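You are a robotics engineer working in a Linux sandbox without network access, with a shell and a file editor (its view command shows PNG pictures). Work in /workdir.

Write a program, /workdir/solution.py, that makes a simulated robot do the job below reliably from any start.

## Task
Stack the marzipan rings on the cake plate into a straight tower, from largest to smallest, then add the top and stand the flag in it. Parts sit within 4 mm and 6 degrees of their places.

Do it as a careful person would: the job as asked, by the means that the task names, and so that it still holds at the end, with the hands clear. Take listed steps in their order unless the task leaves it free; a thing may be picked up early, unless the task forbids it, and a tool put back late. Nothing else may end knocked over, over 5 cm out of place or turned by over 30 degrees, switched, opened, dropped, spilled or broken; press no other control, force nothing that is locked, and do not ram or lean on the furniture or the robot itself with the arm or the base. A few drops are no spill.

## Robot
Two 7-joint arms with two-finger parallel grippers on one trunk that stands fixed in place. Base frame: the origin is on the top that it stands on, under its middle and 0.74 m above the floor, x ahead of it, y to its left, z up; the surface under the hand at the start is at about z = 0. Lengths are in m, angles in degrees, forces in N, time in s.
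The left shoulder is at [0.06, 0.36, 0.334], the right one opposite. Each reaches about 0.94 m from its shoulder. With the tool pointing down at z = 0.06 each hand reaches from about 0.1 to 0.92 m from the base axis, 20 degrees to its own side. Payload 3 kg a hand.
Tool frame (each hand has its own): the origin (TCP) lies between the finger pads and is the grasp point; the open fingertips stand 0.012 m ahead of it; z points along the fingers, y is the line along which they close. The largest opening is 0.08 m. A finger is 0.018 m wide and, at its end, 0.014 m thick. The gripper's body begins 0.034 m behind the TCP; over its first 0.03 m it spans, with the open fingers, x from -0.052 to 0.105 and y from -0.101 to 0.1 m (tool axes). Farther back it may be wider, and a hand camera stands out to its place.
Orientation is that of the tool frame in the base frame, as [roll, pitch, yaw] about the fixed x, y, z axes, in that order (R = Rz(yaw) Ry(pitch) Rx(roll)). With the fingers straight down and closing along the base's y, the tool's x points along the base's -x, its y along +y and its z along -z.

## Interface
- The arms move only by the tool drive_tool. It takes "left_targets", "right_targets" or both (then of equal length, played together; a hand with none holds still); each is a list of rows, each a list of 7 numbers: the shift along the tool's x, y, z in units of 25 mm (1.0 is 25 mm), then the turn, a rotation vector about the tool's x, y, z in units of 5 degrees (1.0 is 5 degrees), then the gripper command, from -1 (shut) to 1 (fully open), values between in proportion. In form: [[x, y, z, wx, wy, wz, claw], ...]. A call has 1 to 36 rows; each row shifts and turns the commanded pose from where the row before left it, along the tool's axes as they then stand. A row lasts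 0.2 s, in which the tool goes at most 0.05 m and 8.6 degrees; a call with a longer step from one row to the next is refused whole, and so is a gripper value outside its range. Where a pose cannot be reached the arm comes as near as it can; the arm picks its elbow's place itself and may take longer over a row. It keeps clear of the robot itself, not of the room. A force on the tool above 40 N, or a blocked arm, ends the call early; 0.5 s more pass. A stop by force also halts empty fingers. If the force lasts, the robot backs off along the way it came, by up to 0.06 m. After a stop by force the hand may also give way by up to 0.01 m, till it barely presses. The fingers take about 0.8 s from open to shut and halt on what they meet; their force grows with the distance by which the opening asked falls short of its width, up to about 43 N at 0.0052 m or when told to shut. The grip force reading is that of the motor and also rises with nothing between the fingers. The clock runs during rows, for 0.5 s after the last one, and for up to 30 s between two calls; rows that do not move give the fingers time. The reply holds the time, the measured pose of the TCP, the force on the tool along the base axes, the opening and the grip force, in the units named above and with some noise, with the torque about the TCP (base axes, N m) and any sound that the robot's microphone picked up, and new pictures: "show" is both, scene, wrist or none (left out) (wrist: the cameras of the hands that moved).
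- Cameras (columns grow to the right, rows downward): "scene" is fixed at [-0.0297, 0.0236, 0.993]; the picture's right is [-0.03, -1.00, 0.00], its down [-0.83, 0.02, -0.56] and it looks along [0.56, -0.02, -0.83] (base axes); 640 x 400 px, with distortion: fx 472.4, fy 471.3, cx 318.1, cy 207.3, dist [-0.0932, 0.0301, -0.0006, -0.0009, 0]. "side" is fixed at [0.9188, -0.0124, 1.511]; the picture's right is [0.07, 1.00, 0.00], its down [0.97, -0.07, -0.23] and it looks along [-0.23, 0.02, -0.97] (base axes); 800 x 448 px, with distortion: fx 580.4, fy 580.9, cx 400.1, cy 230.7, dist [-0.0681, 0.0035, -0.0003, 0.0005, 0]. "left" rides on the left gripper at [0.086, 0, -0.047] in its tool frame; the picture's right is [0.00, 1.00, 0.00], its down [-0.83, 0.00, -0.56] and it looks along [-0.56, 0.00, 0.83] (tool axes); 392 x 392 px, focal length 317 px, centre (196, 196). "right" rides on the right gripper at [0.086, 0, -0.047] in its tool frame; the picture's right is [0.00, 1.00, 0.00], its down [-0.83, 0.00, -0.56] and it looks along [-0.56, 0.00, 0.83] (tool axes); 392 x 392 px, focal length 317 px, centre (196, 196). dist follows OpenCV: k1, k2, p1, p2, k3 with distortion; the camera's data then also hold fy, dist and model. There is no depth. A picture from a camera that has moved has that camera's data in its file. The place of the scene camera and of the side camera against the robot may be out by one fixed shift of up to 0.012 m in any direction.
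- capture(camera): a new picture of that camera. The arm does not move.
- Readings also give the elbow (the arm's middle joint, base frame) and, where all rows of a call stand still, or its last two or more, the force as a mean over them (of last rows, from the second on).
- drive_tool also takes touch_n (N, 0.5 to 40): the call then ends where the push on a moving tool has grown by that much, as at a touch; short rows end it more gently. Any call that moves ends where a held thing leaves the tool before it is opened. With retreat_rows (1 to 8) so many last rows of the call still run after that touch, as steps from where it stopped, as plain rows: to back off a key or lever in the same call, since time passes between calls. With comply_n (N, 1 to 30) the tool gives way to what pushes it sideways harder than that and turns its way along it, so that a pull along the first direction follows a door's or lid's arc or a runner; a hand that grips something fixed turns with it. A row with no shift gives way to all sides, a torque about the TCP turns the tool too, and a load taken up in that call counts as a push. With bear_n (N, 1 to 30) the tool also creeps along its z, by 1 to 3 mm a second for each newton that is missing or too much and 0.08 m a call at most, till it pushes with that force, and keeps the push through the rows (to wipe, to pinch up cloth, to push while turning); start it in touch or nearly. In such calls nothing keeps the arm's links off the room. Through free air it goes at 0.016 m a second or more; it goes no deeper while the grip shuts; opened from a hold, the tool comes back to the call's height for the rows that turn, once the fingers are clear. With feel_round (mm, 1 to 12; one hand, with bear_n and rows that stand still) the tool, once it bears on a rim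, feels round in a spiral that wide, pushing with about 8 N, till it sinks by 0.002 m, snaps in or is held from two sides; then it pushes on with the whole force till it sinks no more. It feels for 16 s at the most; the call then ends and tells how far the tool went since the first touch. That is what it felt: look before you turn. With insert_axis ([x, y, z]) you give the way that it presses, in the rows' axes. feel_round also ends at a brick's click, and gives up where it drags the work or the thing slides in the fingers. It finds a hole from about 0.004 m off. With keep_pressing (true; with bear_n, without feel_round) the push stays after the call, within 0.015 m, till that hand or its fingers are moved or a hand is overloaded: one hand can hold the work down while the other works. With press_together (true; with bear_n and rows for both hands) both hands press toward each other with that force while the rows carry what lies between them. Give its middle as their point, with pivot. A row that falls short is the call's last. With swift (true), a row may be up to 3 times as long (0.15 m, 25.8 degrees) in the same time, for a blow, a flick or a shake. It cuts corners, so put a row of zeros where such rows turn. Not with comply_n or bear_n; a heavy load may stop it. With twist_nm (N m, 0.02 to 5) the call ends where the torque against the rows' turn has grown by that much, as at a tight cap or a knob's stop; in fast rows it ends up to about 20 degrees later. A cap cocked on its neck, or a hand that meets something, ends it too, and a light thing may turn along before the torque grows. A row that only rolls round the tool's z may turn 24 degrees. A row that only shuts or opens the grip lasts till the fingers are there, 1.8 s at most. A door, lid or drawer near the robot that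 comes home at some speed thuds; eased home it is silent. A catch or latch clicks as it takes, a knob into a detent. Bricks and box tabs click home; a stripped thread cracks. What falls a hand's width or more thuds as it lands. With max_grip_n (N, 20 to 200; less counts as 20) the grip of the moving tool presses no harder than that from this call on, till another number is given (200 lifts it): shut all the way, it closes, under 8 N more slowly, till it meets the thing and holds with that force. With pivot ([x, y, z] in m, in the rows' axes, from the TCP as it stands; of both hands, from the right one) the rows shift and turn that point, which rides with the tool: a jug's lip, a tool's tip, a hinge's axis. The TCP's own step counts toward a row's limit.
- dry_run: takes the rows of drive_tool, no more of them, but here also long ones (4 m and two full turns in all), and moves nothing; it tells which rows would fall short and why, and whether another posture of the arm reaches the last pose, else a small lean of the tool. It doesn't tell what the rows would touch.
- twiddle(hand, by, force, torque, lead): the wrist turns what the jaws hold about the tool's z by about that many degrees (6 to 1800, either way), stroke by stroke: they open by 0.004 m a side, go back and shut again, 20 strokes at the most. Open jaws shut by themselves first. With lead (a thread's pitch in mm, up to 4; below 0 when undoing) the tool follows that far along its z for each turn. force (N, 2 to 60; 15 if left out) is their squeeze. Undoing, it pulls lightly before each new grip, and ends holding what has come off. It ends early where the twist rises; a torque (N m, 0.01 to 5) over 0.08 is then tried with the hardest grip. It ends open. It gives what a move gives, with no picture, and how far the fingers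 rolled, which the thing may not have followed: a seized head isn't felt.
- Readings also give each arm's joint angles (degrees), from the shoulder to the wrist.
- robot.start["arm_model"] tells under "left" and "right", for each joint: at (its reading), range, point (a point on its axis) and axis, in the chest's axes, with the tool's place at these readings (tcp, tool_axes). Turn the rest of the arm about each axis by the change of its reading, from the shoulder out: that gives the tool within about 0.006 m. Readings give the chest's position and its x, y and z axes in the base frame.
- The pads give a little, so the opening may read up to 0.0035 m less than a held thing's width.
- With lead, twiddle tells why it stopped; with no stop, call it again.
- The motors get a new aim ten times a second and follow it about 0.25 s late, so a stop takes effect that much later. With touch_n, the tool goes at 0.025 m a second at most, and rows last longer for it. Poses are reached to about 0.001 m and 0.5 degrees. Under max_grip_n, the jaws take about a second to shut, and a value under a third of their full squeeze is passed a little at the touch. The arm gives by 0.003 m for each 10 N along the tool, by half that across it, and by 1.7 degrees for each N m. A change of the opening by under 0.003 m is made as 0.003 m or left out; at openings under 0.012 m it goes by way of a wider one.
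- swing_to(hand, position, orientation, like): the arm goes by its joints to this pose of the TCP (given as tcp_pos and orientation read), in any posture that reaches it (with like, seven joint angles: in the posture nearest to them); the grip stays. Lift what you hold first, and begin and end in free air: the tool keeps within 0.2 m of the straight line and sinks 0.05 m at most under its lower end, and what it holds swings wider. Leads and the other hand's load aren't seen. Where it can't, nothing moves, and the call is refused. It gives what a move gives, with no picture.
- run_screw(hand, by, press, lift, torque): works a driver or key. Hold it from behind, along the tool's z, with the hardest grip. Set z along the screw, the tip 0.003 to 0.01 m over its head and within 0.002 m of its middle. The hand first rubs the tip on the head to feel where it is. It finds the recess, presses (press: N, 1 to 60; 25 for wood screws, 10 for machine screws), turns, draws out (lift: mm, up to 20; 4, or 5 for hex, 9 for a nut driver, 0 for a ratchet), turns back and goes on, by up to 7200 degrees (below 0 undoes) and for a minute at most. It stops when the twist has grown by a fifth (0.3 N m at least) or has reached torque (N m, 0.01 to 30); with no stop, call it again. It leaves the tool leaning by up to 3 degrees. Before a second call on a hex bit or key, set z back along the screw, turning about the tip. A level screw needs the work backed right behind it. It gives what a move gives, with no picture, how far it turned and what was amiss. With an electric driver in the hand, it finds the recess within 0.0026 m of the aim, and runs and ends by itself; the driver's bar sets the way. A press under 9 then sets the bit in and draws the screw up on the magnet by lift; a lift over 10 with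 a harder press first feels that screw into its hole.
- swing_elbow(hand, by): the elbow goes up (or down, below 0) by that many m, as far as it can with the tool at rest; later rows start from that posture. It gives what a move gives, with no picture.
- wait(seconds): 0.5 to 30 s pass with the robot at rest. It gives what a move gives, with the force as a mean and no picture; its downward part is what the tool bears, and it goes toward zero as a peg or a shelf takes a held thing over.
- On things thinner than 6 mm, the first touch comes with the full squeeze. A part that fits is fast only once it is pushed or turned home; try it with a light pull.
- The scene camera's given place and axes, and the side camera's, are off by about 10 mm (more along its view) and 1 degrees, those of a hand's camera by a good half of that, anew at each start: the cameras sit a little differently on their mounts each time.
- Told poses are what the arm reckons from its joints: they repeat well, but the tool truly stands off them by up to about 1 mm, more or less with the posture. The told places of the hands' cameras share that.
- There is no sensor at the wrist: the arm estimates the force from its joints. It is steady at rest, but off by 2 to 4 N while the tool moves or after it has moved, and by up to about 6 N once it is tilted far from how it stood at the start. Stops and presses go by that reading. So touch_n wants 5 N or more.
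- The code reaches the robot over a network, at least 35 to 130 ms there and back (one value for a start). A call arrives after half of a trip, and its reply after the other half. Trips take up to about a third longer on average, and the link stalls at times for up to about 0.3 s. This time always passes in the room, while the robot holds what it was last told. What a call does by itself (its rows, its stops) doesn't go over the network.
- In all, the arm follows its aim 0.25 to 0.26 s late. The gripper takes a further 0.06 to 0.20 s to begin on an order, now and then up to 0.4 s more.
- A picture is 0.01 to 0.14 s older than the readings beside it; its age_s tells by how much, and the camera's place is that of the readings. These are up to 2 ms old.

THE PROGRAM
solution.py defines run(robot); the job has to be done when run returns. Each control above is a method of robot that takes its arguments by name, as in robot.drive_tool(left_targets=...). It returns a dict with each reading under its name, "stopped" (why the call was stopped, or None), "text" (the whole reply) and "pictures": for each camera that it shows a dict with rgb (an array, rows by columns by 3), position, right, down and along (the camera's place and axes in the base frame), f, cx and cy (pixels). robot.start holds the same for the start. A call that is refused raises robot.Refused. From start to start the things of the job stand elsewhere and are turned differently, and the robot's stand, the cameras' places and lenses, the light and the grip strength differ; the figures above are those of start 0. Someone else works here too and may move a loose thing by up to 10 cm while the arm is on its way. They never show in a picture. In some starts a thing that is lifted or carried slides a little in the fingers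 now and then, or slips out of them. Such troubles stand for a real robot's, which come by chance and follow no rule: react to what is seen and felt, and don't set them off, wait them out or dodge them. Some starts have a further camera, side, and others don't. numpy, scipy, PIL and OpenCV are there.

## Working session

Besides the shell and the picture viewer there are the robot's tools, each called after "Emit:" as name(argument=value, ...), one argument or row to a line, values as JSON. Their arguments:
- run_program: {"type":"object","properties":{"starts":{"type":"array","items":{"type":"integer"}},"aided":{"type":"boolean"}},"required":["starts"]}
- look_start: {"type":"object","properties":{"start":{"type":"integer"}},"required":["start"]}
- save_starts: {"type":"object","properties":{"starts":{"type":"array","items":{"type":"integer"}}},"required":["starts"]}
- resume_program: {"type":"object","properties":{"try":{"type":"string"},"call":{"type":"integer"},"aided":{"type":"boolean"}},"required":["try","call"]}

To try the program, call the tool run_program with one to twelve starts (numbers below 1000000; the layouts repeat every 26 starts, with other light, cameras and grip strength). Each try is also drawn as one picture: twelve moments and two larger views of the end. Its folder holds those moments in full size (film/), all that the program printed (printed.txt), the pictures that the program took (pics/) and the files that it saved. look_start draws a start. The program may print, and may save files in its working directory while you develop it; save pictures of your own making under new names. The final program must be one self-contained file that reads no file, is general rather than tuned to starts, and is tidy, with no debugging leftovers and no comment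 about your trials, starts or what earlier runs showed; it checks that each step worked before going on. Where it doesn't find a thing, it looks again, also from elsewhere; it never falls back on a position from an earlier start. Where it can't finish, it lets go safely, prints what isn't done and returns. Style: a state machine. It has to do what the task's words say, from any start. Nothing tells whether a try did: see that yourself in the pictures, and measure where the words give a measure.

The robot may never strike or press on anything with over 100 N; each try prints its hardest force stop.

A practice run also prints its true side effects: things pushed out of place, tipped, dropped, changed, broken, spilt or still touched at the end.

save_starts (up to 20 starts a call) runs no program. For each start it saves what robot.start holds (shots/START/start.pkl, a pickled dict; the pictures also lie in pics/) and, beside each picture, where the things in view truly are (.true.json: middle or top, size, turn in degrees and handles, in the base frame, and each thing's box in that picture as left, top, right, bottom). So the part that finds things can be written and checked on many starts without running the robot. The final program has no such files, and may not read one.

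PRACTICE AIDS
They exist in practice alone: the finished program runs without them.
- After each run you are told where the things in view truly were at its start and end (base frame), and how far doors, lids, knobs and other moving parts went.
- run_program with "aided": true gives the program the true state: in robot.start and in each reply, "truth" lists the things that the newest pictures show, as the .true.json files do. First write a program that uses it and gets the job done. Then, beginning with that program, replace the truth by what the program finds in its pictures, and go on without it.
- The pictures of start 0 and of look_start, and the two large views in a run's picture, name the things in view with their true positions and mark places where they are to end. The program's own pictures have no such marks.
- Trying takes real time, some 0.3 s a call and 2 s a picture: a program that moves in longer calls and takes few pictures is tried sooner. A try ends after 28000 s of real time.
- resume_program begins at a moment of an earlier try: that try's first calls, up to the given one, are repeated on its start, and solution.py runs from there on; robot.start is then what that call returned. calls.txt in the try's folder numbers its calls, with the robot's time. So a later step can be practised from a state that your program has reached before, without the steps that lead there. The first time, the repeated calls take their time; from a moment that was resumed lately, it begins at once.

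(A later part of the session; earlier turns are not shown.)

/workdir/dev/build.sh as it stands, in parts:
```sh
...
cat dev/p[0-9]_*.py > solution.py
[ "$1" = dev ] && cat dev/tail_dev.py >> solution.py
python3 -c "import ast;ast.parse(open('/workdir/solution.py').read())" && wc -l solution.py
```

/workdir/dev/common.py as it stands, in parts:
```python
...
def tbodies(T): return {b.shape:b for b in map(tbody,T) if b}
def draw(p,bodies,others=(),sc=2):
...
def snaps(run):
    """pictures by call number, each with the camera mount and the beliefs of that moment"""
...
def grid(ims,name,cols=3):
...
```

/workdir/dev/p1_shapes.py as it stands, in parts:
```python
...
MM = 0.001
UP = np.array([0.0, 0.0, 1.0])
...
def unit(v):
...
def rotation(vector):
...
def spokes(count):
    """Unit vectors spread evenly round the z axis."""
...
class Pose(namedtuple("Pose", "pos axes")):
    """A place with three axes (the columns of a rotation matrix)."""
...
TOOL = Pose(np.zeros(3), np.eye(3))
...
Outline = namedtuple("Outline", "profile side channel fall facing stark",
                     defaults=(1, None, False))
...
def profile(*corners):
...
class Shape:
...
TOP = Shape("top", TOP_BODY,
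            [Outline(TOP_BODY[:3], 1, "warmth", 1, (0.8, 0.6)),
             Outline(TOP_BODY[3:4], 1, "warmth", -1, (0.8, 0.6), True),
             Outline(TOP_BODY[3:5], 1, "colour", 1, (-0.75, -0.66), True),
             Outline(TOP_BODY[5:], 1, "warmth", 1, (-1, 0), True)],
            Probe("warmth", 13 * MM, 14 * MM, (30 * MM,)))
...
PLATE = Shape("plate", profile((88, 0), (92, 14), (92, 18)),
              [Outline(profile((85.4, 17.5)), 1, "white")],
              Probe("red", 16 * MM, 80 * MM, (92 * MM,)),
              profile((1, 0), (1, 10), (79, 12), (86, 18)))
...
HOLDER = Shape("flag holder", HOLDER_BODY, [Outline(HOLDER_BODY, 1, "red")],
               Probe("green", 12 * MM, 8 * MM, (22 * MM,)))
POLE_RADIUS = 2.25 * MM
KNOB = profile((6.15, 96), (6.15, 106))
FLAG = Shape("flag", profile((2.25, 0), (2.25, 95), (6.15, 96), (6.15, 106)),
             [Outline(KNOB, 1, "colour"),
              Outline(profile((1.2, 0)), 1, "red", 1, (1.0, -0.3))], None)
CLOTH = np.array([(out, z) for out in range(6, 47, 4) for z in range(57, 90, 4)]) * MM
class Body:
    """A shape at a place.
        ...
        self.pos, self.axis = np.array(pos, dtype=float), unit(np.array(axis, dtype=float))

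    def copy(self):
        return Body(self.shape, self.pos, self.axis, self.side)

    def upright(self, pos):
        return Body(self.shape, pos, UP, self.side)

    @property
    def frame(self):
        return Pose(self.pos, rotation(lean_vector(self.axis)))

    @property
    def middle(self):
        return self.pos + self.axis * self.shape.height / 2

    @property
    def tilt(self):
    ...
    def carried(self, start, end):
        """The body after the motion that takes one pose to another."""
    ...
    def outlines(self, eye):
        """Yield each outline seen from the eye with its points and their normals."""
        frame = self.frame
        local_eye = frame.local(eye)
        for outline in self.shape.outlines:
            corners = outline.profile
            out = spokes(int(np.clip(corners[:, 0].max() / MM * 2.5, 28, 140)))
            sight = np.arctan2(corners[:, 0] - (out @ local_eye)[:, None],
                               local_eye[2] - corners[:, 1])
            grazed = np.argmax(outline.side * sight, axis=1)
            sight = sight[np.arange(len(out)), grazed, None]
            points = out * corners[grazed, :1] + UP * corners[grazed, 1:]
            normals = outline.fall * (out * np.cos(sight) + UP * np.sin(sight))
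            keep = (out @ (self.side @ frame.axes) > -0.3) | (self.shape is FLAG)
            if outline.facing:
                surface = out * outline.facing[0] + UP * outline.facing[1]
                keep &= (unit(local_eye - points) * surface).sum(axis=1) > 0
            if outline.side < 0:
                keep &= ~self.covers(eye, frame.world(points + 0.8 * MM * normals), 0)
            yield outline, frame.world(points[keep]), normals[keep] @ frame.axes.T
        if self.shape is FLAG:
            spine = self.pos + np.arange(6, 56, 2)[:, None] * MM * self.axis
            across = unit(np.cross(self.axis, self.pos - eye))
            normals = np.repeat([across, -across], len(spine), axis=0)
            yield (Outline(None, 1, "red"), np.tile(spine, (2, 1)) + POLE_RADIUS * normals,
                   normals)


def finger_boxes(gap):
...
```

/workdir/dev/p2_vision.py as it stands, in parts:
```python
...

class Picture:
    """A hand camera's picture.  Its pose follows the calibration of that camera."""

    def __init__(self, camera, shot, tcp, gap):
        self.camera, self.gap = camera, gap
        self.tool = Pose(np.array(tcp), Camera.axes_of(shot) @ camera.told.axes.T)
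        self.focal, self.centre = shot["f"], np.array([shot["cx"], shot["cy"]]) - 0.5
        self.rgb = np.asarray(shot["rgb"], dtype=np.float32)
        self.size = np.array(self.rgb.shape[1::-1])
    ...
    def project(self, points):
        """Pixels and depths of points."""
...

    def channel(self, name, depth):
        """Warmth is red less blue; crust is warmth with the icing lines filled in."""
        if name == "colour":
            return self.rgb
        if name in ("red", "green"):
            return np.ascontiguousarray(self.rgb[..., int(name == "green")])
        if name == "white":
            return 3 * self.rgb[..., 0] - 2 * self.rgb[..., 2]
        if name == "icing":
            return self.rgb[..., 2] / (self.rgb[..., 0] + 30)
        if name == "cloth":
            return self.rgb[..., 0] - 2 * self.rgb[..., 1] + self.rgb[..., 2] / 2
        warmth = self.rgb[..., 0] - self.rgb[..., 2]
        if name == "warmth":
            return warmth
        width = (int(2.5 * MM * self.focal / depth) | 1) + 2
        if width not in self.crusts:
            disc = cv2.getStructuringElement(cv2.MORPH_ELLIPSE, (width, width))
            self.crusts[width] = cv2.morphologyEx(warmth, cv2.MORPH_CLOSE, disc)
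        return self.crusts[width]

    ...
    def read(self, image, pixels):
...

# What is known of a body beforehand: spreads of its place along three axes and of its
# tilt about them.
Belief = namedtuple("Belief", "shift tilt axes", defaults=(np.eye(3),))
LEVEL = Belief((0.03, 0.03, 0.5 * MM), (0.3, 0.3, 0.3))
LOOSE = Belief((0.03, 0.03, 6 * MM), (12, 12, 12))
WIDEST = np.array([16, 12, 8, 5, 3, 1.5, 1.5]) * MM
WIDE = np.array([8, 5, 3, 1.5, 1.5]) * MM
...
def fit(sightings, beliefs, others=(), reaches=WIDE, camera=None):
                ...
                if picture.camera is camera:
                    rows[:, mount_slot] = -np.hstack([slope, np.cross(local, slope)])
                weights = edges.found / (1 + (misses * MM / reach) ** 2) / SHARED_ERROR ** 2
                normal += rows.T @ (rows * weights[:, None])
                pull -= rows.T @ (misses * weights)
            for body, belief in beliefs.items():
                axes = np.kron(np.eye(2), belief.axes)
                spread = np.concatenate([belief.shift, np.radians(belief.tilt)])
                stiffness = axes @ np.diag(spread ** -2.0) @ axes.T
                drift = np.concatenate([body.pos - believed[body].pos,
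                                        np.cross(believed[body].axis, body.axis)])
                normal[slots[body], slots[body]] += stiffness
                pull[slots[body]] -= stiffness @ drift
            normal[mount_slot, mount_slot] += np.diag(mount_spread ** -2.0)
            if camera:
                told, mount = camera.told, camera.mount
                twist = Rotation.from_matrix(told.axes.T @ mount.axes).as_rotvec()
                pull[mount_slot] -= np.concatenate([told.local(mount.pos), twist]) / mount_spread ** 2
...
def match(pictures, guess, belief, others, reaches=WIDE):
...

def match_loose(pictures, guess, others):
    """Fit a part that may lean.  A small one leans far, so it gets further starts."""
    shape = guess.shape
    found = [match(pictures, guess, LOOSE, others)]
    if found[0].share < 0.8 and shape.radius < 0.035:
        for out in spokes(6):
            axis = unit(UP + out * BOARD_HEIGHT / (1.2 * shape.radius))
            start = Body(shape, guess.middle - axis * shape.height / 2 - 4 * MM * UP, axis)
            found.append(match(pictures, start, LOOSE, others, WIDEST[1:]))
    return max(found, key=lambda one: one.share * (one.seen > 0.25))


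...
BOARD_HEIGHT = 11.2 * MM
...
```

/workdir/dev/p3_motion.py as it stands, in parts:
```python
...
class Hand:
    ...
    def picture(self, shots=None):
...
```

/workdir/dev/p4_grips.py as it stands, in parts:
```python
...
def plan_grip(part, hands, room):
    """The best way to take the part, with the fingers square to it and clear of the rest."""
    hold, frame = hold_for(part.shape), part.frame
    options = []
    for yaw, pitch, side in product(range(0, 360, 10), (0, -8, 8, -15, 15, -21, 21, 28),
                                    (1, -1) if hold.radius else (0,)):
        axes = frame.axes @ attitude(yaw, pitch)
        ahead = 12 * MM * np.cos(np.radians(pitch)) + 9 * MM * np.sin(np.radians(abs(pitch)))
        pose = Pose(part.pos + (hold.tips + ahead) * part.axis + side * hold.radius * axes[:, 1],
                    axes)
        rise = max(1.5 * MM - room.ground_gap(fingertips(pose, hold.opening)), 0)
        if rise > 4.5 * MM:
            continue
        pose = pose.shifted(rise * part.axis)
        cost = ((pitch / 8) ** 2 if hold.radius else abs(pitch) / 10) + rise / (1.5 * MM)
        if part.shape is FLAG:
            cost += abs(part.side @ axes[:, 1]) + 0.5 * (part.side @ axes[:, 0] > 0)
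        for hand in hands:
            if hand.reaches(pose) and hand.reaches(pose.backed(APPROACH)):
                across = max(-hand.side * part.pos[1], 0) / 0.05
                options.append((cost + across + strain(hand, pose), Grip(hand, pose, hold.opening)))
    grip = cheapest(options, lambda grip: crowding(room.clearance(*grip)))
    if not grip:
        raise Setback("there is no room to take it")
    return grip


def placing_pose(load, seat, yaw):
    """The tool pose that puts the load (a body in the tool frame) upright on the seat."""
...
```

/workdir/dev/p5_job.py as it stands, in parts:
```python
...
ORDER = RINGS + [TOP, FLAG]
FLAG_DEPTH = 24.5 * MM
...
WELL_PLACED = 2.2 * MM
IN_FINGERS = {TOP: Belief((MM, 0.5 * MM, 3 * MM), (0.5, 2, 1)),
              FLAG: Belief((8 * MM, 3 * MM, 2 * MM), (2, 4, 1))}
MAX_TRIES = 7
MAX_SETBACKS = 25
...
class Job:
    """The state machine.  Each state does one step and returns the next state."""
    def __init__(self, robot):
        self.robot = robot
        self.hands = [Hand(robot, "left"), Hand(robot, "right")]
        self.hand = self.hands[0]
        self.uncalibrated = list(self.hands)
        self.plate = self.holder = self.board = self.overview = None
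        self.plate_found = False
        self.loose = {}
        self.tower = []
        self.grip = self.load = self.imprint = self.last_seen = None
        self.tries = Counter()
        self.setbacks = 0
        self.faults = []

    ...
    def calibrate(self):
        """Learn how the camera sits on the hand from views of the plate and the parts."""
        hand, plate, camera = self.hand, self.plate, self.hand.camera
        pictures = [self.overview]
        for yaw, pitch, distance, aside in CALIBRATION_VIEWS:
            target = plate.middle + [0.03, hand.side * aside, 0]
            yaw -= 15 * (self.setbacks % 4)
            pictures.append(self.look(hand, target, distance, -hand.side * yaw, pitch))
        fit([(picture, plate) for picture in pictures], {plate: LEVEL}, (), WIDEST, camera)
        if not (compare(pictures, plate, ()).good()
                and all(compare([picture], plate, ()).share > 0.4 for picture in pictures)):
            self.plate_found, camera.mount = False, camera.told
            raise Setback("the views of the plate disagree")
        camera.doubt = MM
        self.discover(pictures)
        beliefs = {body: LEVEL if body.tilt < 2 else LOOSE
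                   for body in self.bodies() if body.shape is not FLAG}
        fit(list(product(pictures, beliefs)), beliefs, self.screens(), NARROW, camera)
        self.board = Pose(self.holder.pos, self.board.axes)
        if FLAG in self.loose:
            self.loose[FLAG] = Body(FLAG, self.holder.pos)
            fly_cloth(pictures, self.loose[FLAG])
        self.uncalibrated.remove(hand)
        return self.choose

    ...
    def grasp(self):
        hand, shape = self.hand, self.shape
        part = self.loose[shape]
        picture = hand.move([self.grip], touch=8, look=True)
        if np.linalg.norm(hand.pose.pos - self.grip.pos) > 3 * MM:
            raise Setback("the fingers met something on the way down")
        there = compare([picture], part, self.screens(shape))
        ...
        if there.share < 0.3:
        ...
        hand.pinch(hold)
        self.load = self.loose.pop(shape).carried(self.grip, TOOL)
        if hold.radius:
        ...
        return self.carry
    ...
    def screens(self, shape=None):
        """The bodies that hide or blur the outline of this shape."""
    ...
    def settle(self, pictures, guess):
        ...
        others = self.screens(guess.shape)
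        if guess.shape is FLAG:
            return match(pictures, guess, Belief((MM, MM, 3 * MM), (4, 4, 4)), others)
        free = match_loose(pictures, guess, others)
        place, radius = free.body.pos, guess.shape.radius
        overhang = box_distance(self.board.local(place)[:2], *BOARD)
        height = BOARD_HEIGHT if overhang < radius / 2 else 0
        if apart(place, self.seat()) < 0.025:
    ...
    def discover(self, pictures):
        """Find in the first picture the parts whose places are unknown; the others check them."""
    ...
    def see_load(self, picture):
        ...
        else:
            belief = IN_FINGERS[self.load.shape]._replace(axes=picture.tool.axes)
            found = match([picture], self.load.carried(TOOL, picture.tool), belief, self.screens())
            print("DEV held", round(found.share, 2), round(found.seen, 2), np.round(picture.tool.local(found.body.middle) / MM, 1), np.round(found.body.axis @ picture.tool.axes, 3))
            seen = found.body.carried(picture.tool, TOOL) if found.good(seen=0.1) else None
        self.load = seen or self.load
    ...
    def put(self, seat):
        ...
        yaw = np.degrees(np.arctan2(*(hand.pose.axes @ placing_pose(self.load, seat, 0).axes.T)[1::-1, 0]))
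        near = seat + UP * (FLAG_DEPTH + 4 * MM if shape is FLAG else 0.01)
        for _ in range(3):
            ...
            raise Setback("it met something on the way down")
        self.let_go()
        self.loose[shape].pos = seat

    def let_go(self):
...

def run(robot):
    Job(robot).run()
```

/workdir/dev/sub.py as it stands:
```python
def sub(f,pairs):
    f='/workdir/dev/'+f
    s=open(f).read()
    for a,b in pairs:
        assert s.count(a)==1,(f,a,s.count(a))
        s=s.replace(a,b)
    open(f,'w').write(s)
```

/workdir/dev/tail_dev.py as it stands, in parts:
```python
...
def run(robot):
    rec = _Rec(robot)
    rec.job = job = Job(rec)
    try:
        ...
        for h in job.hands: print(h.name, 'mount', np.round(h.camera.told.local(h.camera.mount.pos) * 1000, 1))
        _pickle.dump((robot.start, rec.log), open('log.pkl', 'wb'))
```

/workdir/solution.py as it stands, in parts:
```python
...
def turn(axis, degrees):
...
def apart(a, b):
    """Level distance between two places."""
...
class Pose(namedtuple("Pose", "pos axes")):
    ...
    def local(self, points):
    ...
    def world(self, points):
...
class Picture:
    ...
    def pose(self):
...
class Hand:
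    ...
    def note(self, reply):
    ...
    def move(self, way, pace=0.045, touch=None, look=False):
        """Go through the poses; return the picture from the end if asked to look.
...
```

View /workdir/v/a.png

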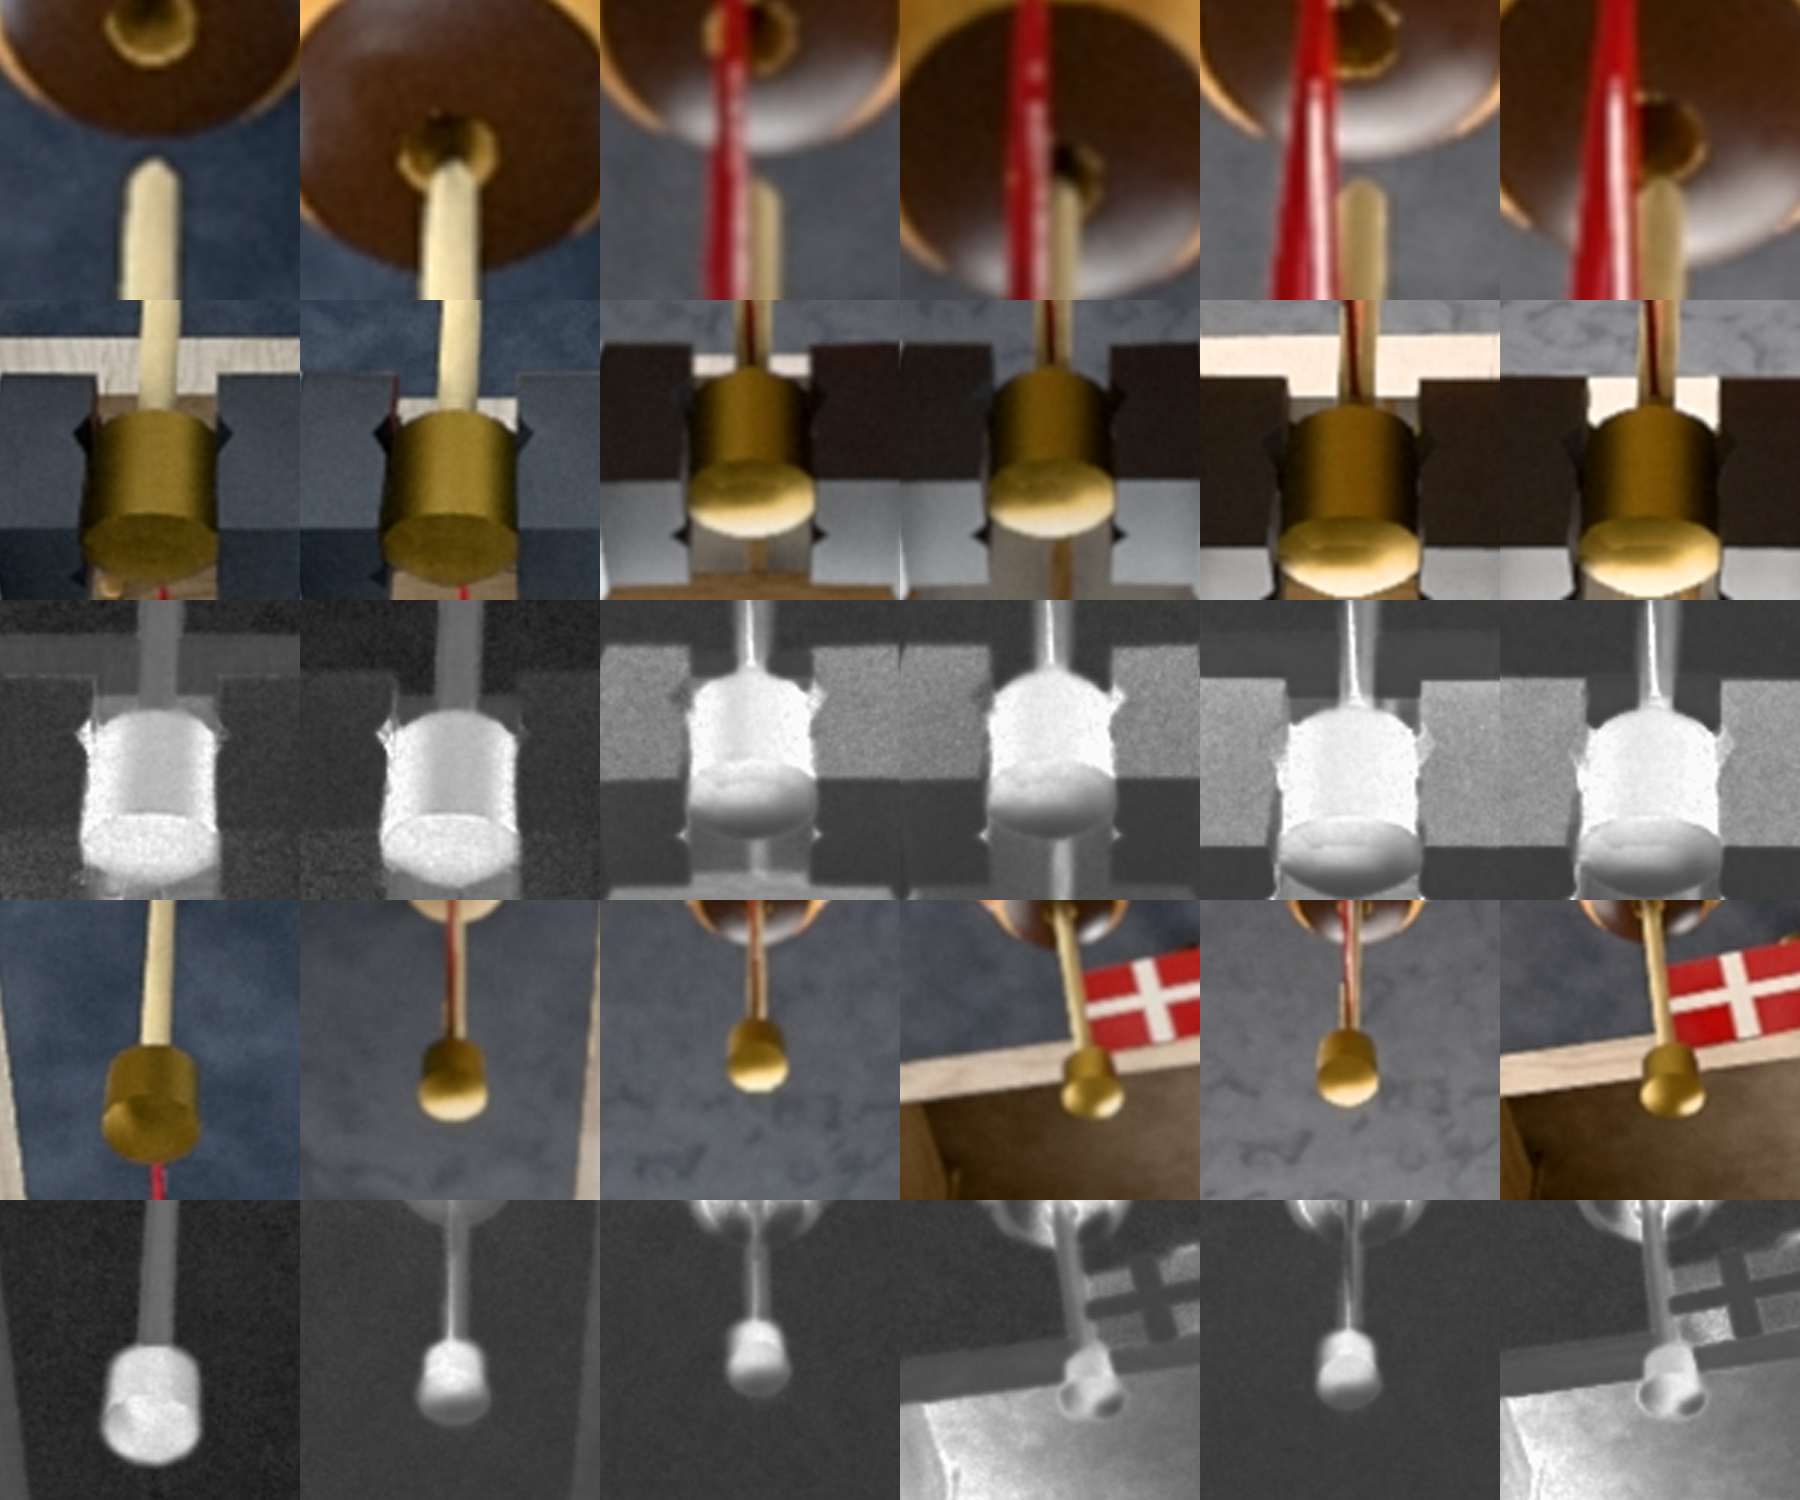

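```bash
cd /workdir/dev; python3 - <<'E'
from sub import sub
sub('p1_shapes.py',[
('''KNOB = profile((6.15, 96), (6.15, 106))
FLAG = Shape("flag", profile((2.25, 0), (2.25, 95), (6.15, 96), (6.15, 106)),
             [Outline(KNOB, 1, "colour"),
              Outline(profile((1.2, 0)), 1, "red", 1, (1.0, -0.3))], None)''',
'''KNOB_MIDDLE = 101 * MM
FLAG = Shape("flag", profile((2.25, 0), (2.25, 95), (6.15, 96), (6.15, 106)),
             [Outline(profile((6.15, 96)), 1, "brass", 1, (1, 0)),
              Outline(profile((0.4, 0), (2.25, 3)), 1, "straw", 1, (1, 0))], None)'''),
('''            spine = self.pos + np.arange(6, 56, 2)[:, None] * MM * self.axis
            across = unit(np.cross(self.axis, self.pos - eye))
            normals = np.repeat([across, -across], len(spine), axis=0)
            yield (Outline(None, 1, "red"), np.tile(spine, (2, 1)) + POLE_RADIUS * normals,
                   normals)''',
'''            across = unit(np.cross(self.axis, self.pos - eye))
            for normal in (across, -across):
                heights = np.arange(7, 88 if normal @ self.side < 0.1 else 50, 4) * MM
                yield (Outline(None, 1, "straw"),
                       self.pos + heights[:, None] * self.axis + POLE_RADIUS * normal,
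                       np.tile(normal, (len(heights), 1)))'''),
('''    @property
    def lowest(self):''','''    def swung(self, vector, height):
        """The body turned by a rotation vector about the point at this height on its axis."""
        pivot = self.pos + height * self.axis
        return self.carried(Pose(pivot, np.eye(3)), Pose(pivot, rotation(vector)))

    @property
    def lowest(self):'''),
])
s=open('p2_vision.py').read()
a=s.index('    def channel(self'); b=s.index('        width = (int(2.5')
s=s[:a]+'''    def channel(self, name, depth):
        """Warmth is red less blue; crust is warmth with the icing lines filled in."""
        if name == "colour":
            return self.rgb
        if name != "crust":
            return np.ascontiguousarray(CHANNELS[name](*np.moveaxis(self.rgb, -1, 0)))
        warmth = self.channel("warmth", depth)
'''+s[b:]
s=s.replace('''class Picture:''','''CHANNELS = {
    "red": lambda r, g, b: r,
    "green": lambda r, g, b: g,
    "warmth": lambda r, g, b: r - b,
    "white": lambda r, g, b: 3 * r - 2 * b,
    "icing": lambda r, g, b: b / (r + 30),
    "straw": lambda r, g, b: r + g - b,
    "brass": lambda r, g, b: -200 * b / (g + 10),
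    "cloth": lambda r, g, b: r - 2 * g + b / 2,
}


class Picture:''')
open('p2_vision.py','w').write(s)
sub('p2_vision.py',[
('''# What is known of a body beforehand: spreads of its place along three axes and of its
# tilt about them.
Belief = namedtuple("Belief", "shift tilt axes", defaults=(np.eye(3),))''',
'''# What is known of a body beforehand: the spreads along three axes of its point at the
# height `pivot`, and of its tilt about these axes.
Belief = namedtuple("Belief", "shift tilt pivot axes", defaults=(0, np.eye(3)))'''),
('''                stiffness = axes @ np.diag(spread ** -2.0) @ axes.T
''','''                lever = np.eye(6)
                lever[:3, 3:] = np.cross(belief.pivot * body.axis, np.eye(3))
                stiffness = lever.T @ axes @ np.diag(spread ** -2.0) @ axes.T @ lever
'''),
('''def match_loose(pictures, guess, others):
    """Fit a part that may lean.  A small one leans far, so it gets further starts."""
    shape = guess.shape
    found = [match(pictures, guess, LOOSE, others)]
    if found[0].share < 0.8 and shape.radius < 0.035:
        for out in spokes(6):
            axis = unit(UP + out * BOARD_HEIGHT / (1.2 * shape.radius))
            start = Body(shape, guess.middle - axis * shape.height / 2 - 4 * MM * UP, axis)
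            found.append(match(pictures, start, LOOSE, others, WIDEST[1:]))
    return max(found, key=lambda one: one.share * (one.seen > 0.25))
''','''def best_match(pictures, guesses, belief, others, reaches=WIDE):
    """Fit from one guess after another, till one of them leaves no doubt."""
    found = []
    for guess in guesses:
        found.append(match(pictures, guess, belief, others, reaches))
        if found[-1].share > 0.88:
            break
    return max(found, key=lambda one: one.share * min(one.seen, 0.25))


def match_loose(pictures, guess, others):
    """Fit a part that may lean.  The smaller it is, the farther it leans over an edge."""
    shape = guess.shape
    if shape is FLAG:
        guesses = [guess.upright(guess.pos).swung(0.07 * hinge, 0) for hinge in spokes(6)]
        return best_match(pictures, [guess, *guesses], STANDING, others)
    found = match(pictures, guess, LOOSE, others)
    if found.share > 0.8 or shape.radius > 0.035:
        return found
    lower = guess.upright(guess.middle - UP * (shape.height / 2 + 4 * MM))
    guesses = [lower.swung(hinge * 9 * MM / shape.radius, shape.height / 2) for hinge in spokes(6)]
    return best_match(pictures, [found.body, *guesses], LOOSE, others, WIDEST[1:])


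def match_held(picture, load, others):
    """Fit the top or the flag, which may have slid or swung in the fingers since the grip."""
    body, pivot = load.carried(TOOL, picture.tool), np.linalg.norm(load.pos)
    guesses = [body.swung(np.radians(swing) * picture.tool.axes[:, 1], pivot)
               for swing in sorted(range(-24, 25, 4), key=abs)]
    belief = Belief((0.7 * MM, 0.7 * MM, 3 * MM), (0.7, 3, 1), pivot, picture.tool.axes)
    return best_match([picture], guesses, belief, others, WIDE[1:])
'''),
('''WIDEST =''','''STANDING = Belief((MM, MM, 1.5 * MM), (4, 4, 4))
WIDEST ='''),
])
E
cat > /tmp/a.py <<'E'
exec(open('/workdir/dev/common.py').read())
ims=[]
def crop(p,b,o=()):
    im=draw(p,[b],o,sc=3); c=(p.project(b.middle+.015*b.axis)[0]*3).astype(int); c=np.clip(c,[125,350],[1176-125,1176-350]); ims.append(im[c[1]-350:c[1]+350,c[0]-125:c[0]+125])
L={'013_start6':(156,157,158,161,162,163,164),'013_start9':(155,156,157,160,161,165,166),'013_start1':(163,164,165,168,169,173,174)}
for r,ns in L.items():
    P=snaps(r); a,b,c=[P[n] for n in ns[:3]]
    H=match([a,b,c],a.before[HOLDER],LEVEL,[],WIDEST); tf=[o for o in a.truth if 'flag' in o['name']][0]
    print(r,'holder',a.before[HOLDER].pos*1000,H.body.pos*1000,H.share,tf['centre'],tf['yaw'],tf['tilt'])
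    F=Body(FLAG,H.body.pos,side=a.before[FLAG].side)
    for pics in ([a],[a,b],[a,b,c]):
        m=match_loose(pics,F,[H.body]); print('  ',m.body.pos*1000,np.degrees(m.body.axis[:2]),round(m.share,2),round(m.seen,2))
    crop(b,m.body,[H.body])
    load=m.body.carried(c.tool,TOOL); print('   load tip',load.pos*1000,'knob',(load.pos+.101*load.axis)*1000)
    load=P[ns[3]].load
    for n in ns[3:]:
        p=P[n]
        if p.load:
            m=match_held(p,load,()); l=m.body.carried(p.tool,TOOL); print('   held',n,'tip',l.pos*1000,'knob',(l.pos+.101*l.axis)*1000,round(m.share,2),round(m.seen,2))
            if n in ns[3:5]: crop(p,m.body)
    if not P[ns[-1]].load:
        p,q=P[ns[-2]],P[ns[-1]]; o=[x for s,x in p.before.items() if s not in(PLATE,FLAG)]; print('   top',p.before[TOP].pos*1000,match([p,q],p.before[TOP],LEVEL,o[:-1]).body.pos*1000,tbodies(p.truth)[TOP].pos*1000)
        for pics in([p],[p,q]):
            m=match_loose(pics,p.before[FLAG],o); print('   tower',m.body.pos*1000,np.degrees(m.body.axis[:2]),round(m.share,2),round(m.seen,2))
        crop(p,m.body,o); crop(q,m.body,o)
grid(ims,'a',7)
E
python3 /tmp/a.py
```

```text
013_start6 holder [649.97  21.62  11.07] [649.12  21.    11.03] 0.9607843137254902 [0.649, 0.042, 0.064] 90.0 1
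   [649.38  21.04  11.01] [-0.07  1.09] 1.0 0.57
   [649.34  21.06  10.89] [-0.22  0.95] 1.0 1.1
   [649.4   21.08  10.22] [-0.26  1.21] 1.0 1.7
   load tip [  1.28   0.24 101.82] knob [0.98 0.07 0.82]
   held 161 tip [  0.1    0.09 102.55] knob [-0.04  0.13  1.55] 0.98 0.88
   held 162 tip [ -0.03   0.09 102.49] knob [-0.04  0.12  1.49] 1.0 0.88
   held 163 tip [  0.06   0.05 102.49] knob [-0.04  0.13  1.49] 1.0 0.88
   held 164 tip [  0.06   0.07 102.49] knob [-0.04  0.13  1.49] 1.0 0.88
013_start9 holder [636.85  49.47  11.46] [637.39  48.45  11.42] 0.8921568627450981 [0.637, 0.07, 0.064] 90.0 1
   [637.5   48.48  11.32] [-0.22  1.24] 0.76 0.54
   [637.54  48.47  11.2 ] [-0.29  1.28] 0.74 1.08
   [637.28  48.44  10.73] [-0.19  1.12] 0.8 1.65
   load tip [ -0.92  -0.41 102.69] knob [-0.06  0.03  1.7 ]
   held 160 tip [ -2.11   0.11 102.71] knob [-0.04 -0.16  1.73] 0.88 0.88
   held 161 tip [ -2.1    0.12 102.9 ] knob [-0.04 -0.13  1.92] 0.83 0.88
   top [468.15  -1.87 192.28] [468.73   0.35 192.13] [468.     0.   191.25]
   tower [468.33  -1.73 195.04] [0.43 4.06] 0.97 0.46
   tower [468.21  -1.32 197.03] [0.59 4.87] 0.89 0.96
013_start1 holder [684.65  47.28  11.25] [684.22  47.51  11.17] 0.9117647058823529 [0.684, 0.068, 0.064] 91.0 1
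   [684.25  47.54  10.98] [0.02 1.33] 0.89 0.54
   [684.28  47.52  10.74] [0.06 1.37] 0.88 1.07
   [684.27  47.34  10.38] [-0.03  1.35] 0.84 1.67
   load tip [  0.35   0.45 103.25] knob [-0.32  0.62  2.26]
   held 168 tip [ -2.27   0.55 103.43] knob [-0.01  0.09  2.46] 0.8 0.88
   held 169 tip [ -2.     0.5  103.13] knob [-0.02  0.04  2.15] 0.82 0.88
   top [514.35  -3.41 192.42] [514.53  -5.39 192.03] [515.    -6.   191.25]
   tower [514.43  -3.35 195.23] [-0.49  2.37] 0.85 0.48
   tower [514.09  -4.14 195.68] [-0.18  2.85] 0.74 0.99
```

View /workdir/v/a.png

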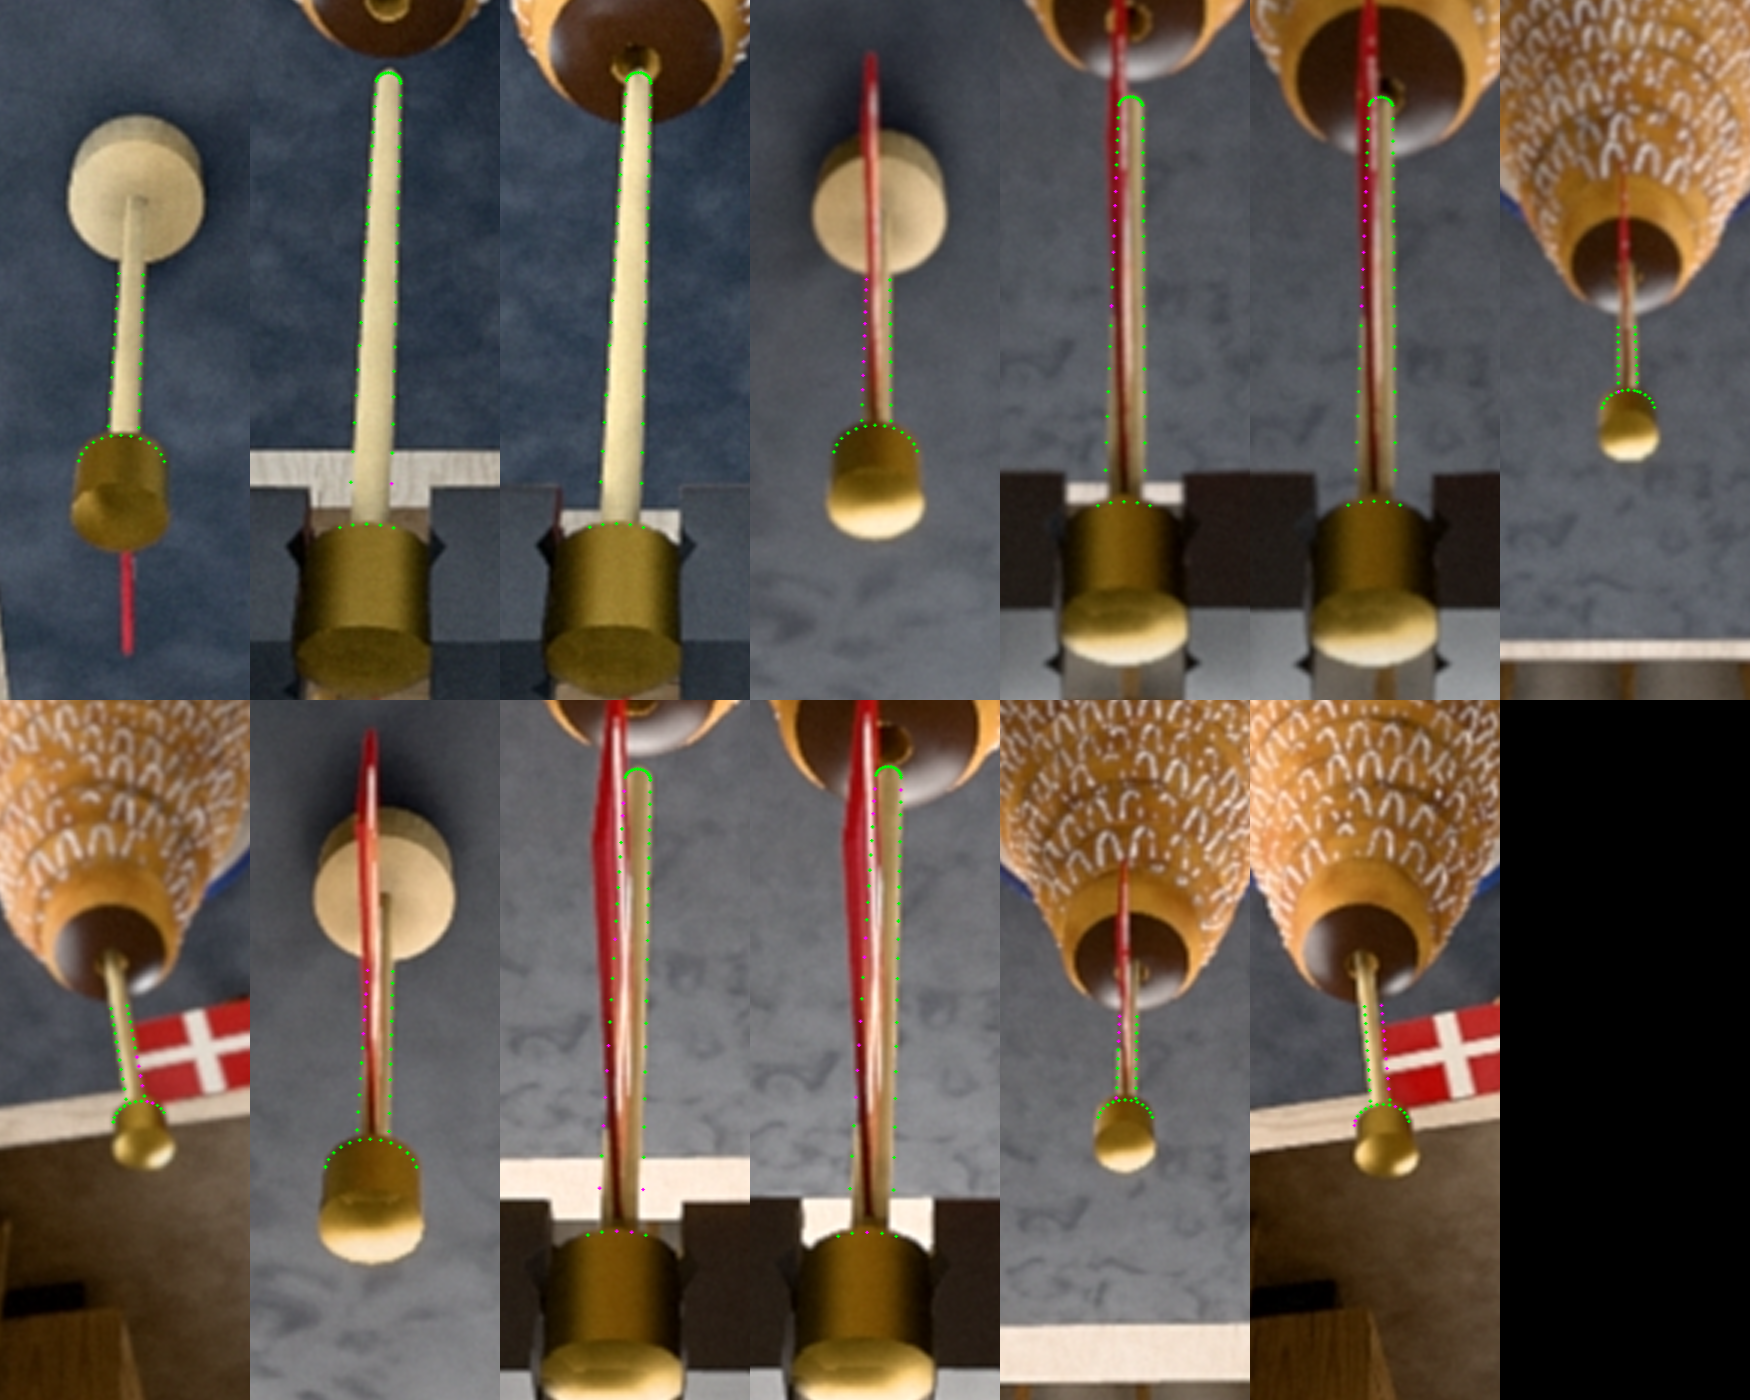

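```bash
cd /workdir/dev; python3 - <<'E'
from sub import sub
sub('p5_job.py',[
('''IN_FINGERS = {TOP: Belief((MM, 0.5 * MM, 3 * MM), (0.5, 2, 1)),
              FLAG: Belief((8 * MM, 3 * MM, 2 * MM), (2, 4, 1))}
''',''),
('''        camera.doubt = MM
        self.discover(pictures)''','''        camera.doubt = MM
        self.holder = match(pictures, self.holder, LEVEL, (), WIDEST).body
        self.discover(pictures)'''),
('''        if guess.shape is FLAG:
            return match(pictures, guess, Belief((MM, MM, 3 * MM), (4, 4, 4)), others)
        free = match_loose(pictures, guess, others)
''','''        free = match_loose(pictures, guess, others)
        if guess.shape is FLAG:
            return free
'''),
('''            belief = IN_FINGERS[self.load.shape]._replace(axes=picture.tool.axes)
            found = match([picture], self.load.carried(TOOL, picture.tool), belief, self.screens())
            print("DEV held", round(found.share, 2), round(found.seen, 2), np.round(picture.tool.local(found.body.middle) / MM, 1), np.round(found.body.axis @ picture.tool.axes, 3))
''','''            found = match_held(picture, self.gripped, self.screens() if self.shape is TOP else ())
            print("DEV held", round(found.share, 2), round(found.seen, 2), np.round(picture.tool.local(found.body.pos) / MM, 1), np.round(found.body.axis @ picture.tool.axes, 3))
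'''),
('self.load = self.loose.pop(shape).carried(self.grip, TOOL)','self.load = self.gripped = self.loose.pop(shape).carried(self.grip, TOOL)'),
('self.grip = self.load = self.imprint = self.last_seen = None','self.grip = self.gripped = self.load = self.imprint = self.last_seen = None'),
('(FLAG_DEPTH + 4 * MM if shape is FLAG else 0.01)','(FLAG_DEPTH * (shape is FLAG) + 0.011)'),
('''        self.let_go()
        self.loose[shape].pos = seat''','''        if shape is FLAG:
            print("DEV tip above seat", np.round((hand.pose.world(self.load.pos) - seat) / MM, 1))
            hand.move([placing_pose(self.load, seat - 0.5 * MM * UP, yaw)])
        self.let_go()
        self.loose[shape].pos = seat'''),
])
sub('p4_grips.py',[
('''            cost += abs(part.side @ axes[:, 1]) + 0.5 * (part.side @ axes[:, 0] > 0)''',
'''            toward_camera, toward_finger = part.side @ axes[:, 0], abs(part.side @ axes[:, 1])
            cost += (toward_camera > 0) + 3 * (toward_camera > 0.95) + 9 * (toward_finger > 0.6)'''),
])
E
cat > resume.py <<'E'
"""resume.py RUN N [extra.py]: build a solution.py that goes on from call N of RUN"""
import sys,pickle,base64,glob,zlib
import numpy as np
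run,n=sys.argv[1],int(sys.argv[2])
st,log=pickle.load(open(f'/workdir/runs/{run}/log.pkl','rb'))
snap=log[n][1]['snap']
st={k:v for k,v in st.items() if k not in('text',)}
st['pictures']={h:{k:v for k,v in s.items() if k!='rgb'} for h,s in st['pictures'].items()}
yaw=[o for o in st['truth'] if 'board' in o['name']][0]['yaw']-90
blob=base64.b64encode(zlib.compress(pickle.dumps((st,snap,yaw)))).decode()
src=''.join(open(f).read() for f in sorted(glob.glob('/workdir/dev/p[0-9]_*.py')))+open('/workdir/dev/tail_dev.py').read()
src+=f'''
def _restore(rec):
    import base64, zlib
    st, snap, yaw = _pickle.loads(zlib.decompress(base64.b64decode("{blob}")))
    now, rec.start = rec.start, st
    job = Job(rec)
    S = {{x.name: x for x in ORDER + [PLATE, HOLDER]}}
    B = {{S[n]: Body(S[n], a, b) for n, a, b in snap['bodies']}}
    job.plate, job.holder = B.pop(PLATE), B.pop(HOLDER)
    job.board = Pose(job.holder.pos, turn('z', yaw))
    if FLAG in B: B[FLAG].side = job.board.axes[:, 1]
    job.tower = [B.pop(s) for s in ORDER if s in B and apart(B[s].pos, job.plate.pos) < .01]
    job.loose, job.uncalibrated, job.plate_found = B, [], True
    for h in job.hands:
        h.note(now); h.camera.mount = Pose(*snap['mounts'][h.name]); h.camera.doubt = MM
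    job.hand = max(job.hands, key=lambda h: np.linalg.norm(h.pose.pos - h.rest.pos))
    return job
_make = _restore
'''
if len(sys.argv)>3: src+=open(sys.argv[3]).read()
open('/workdir/solution.py','w').write(src); print(log[n-1][0],'->',log[n][0])
E
python3 - <<'E'
from sub import sub
sub('tail_dev.py',[('rec.job = job = Job(rec)','rec.job = job = _make(rec)'),("_pickle.dump((robot.start, rec.log)","_pickle.dump((rec.start, rec.log)"),('def run(robot):','_make = Job\n\n\ndef run(robot):')])
E
cat > /tmp/x.py <<'E'
exec(open('/workdir/dev/common.py').read())
for r in ('013_start9','013_start1'):
    st,log=pickle.load(open(f'/workdir/runs/{r}/log.pkl','rb'))
    print([(x['snap']['n'],o['centre'][:2]) for t,x in log[-60:] for o in x.get('truth') or [] if 'top' in o['name'] and (t.endswith('flag') or 'verify' in t) and 'search' not in t and x['pictures']])
print([o for o in st['truth'] if 'top' in o['name'] or 'flag' in o['name']])
E
python3 /tmp/x.py; head -5 ../runs/013_start6/calls.txt; sed -n 155,158p ../runs/013_start6/calls.txt;  python3 resume.py 013_start6 155
```

```text
[(141, [0.675, -0.031]), (153, [0.467, -0.002]), (155, [0.467, -0.002]), (156, [0.467, -0.002]), (157, [0.467, -0.002]), (160, [0.467, -0.002]), (161, [0.467, -0.002]), (165, [0.468, 0.0]), (166, [0.468, 0.0])]
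[(118, [0.74, -0.043]), (131, [0.74, -0.043]), (144, [0.74, -0.043]), (161, [0.514, -0.004]), (163, [0.514, -0.004]), (164, [0.514, -0.004]), (165, [0.514, -0.004]), (168, [0.514, -0.004]), (169, [0.514, -0.004]), (173, [0.515, -0.006]), (174, [0.515, -0.006])]
[{'name': 'marzipan top', 'centre': [0.739, -0.043, 0.021], 'size': [0.042, 0.042, 0.026], 'yaw': -67.0, 'tilt': 25, 'foot_top_z': [-0.003, 0.044]}, {'name': 'cake flag', 'centre': [0.684, 0.068, 0.064], 'size': [0.053, 0.013, 0.106], 'yaw': 91.0, 'tilt': 1, 'foot_top_z': [0.01, 0.117]}]
1 2.2 s drive_tool
2 4.1 s drive_tool
3 7.2 s drive_tool
4 9.7 s drive_tool
5 13.0 s drive_tool
155 388.1 s drive_tool
156 390.7 s drive_tool
157 392.6 s drive_tool
158 395.7 s drive_tool
verify/look/travel top -> inspect/look/travel flag
```

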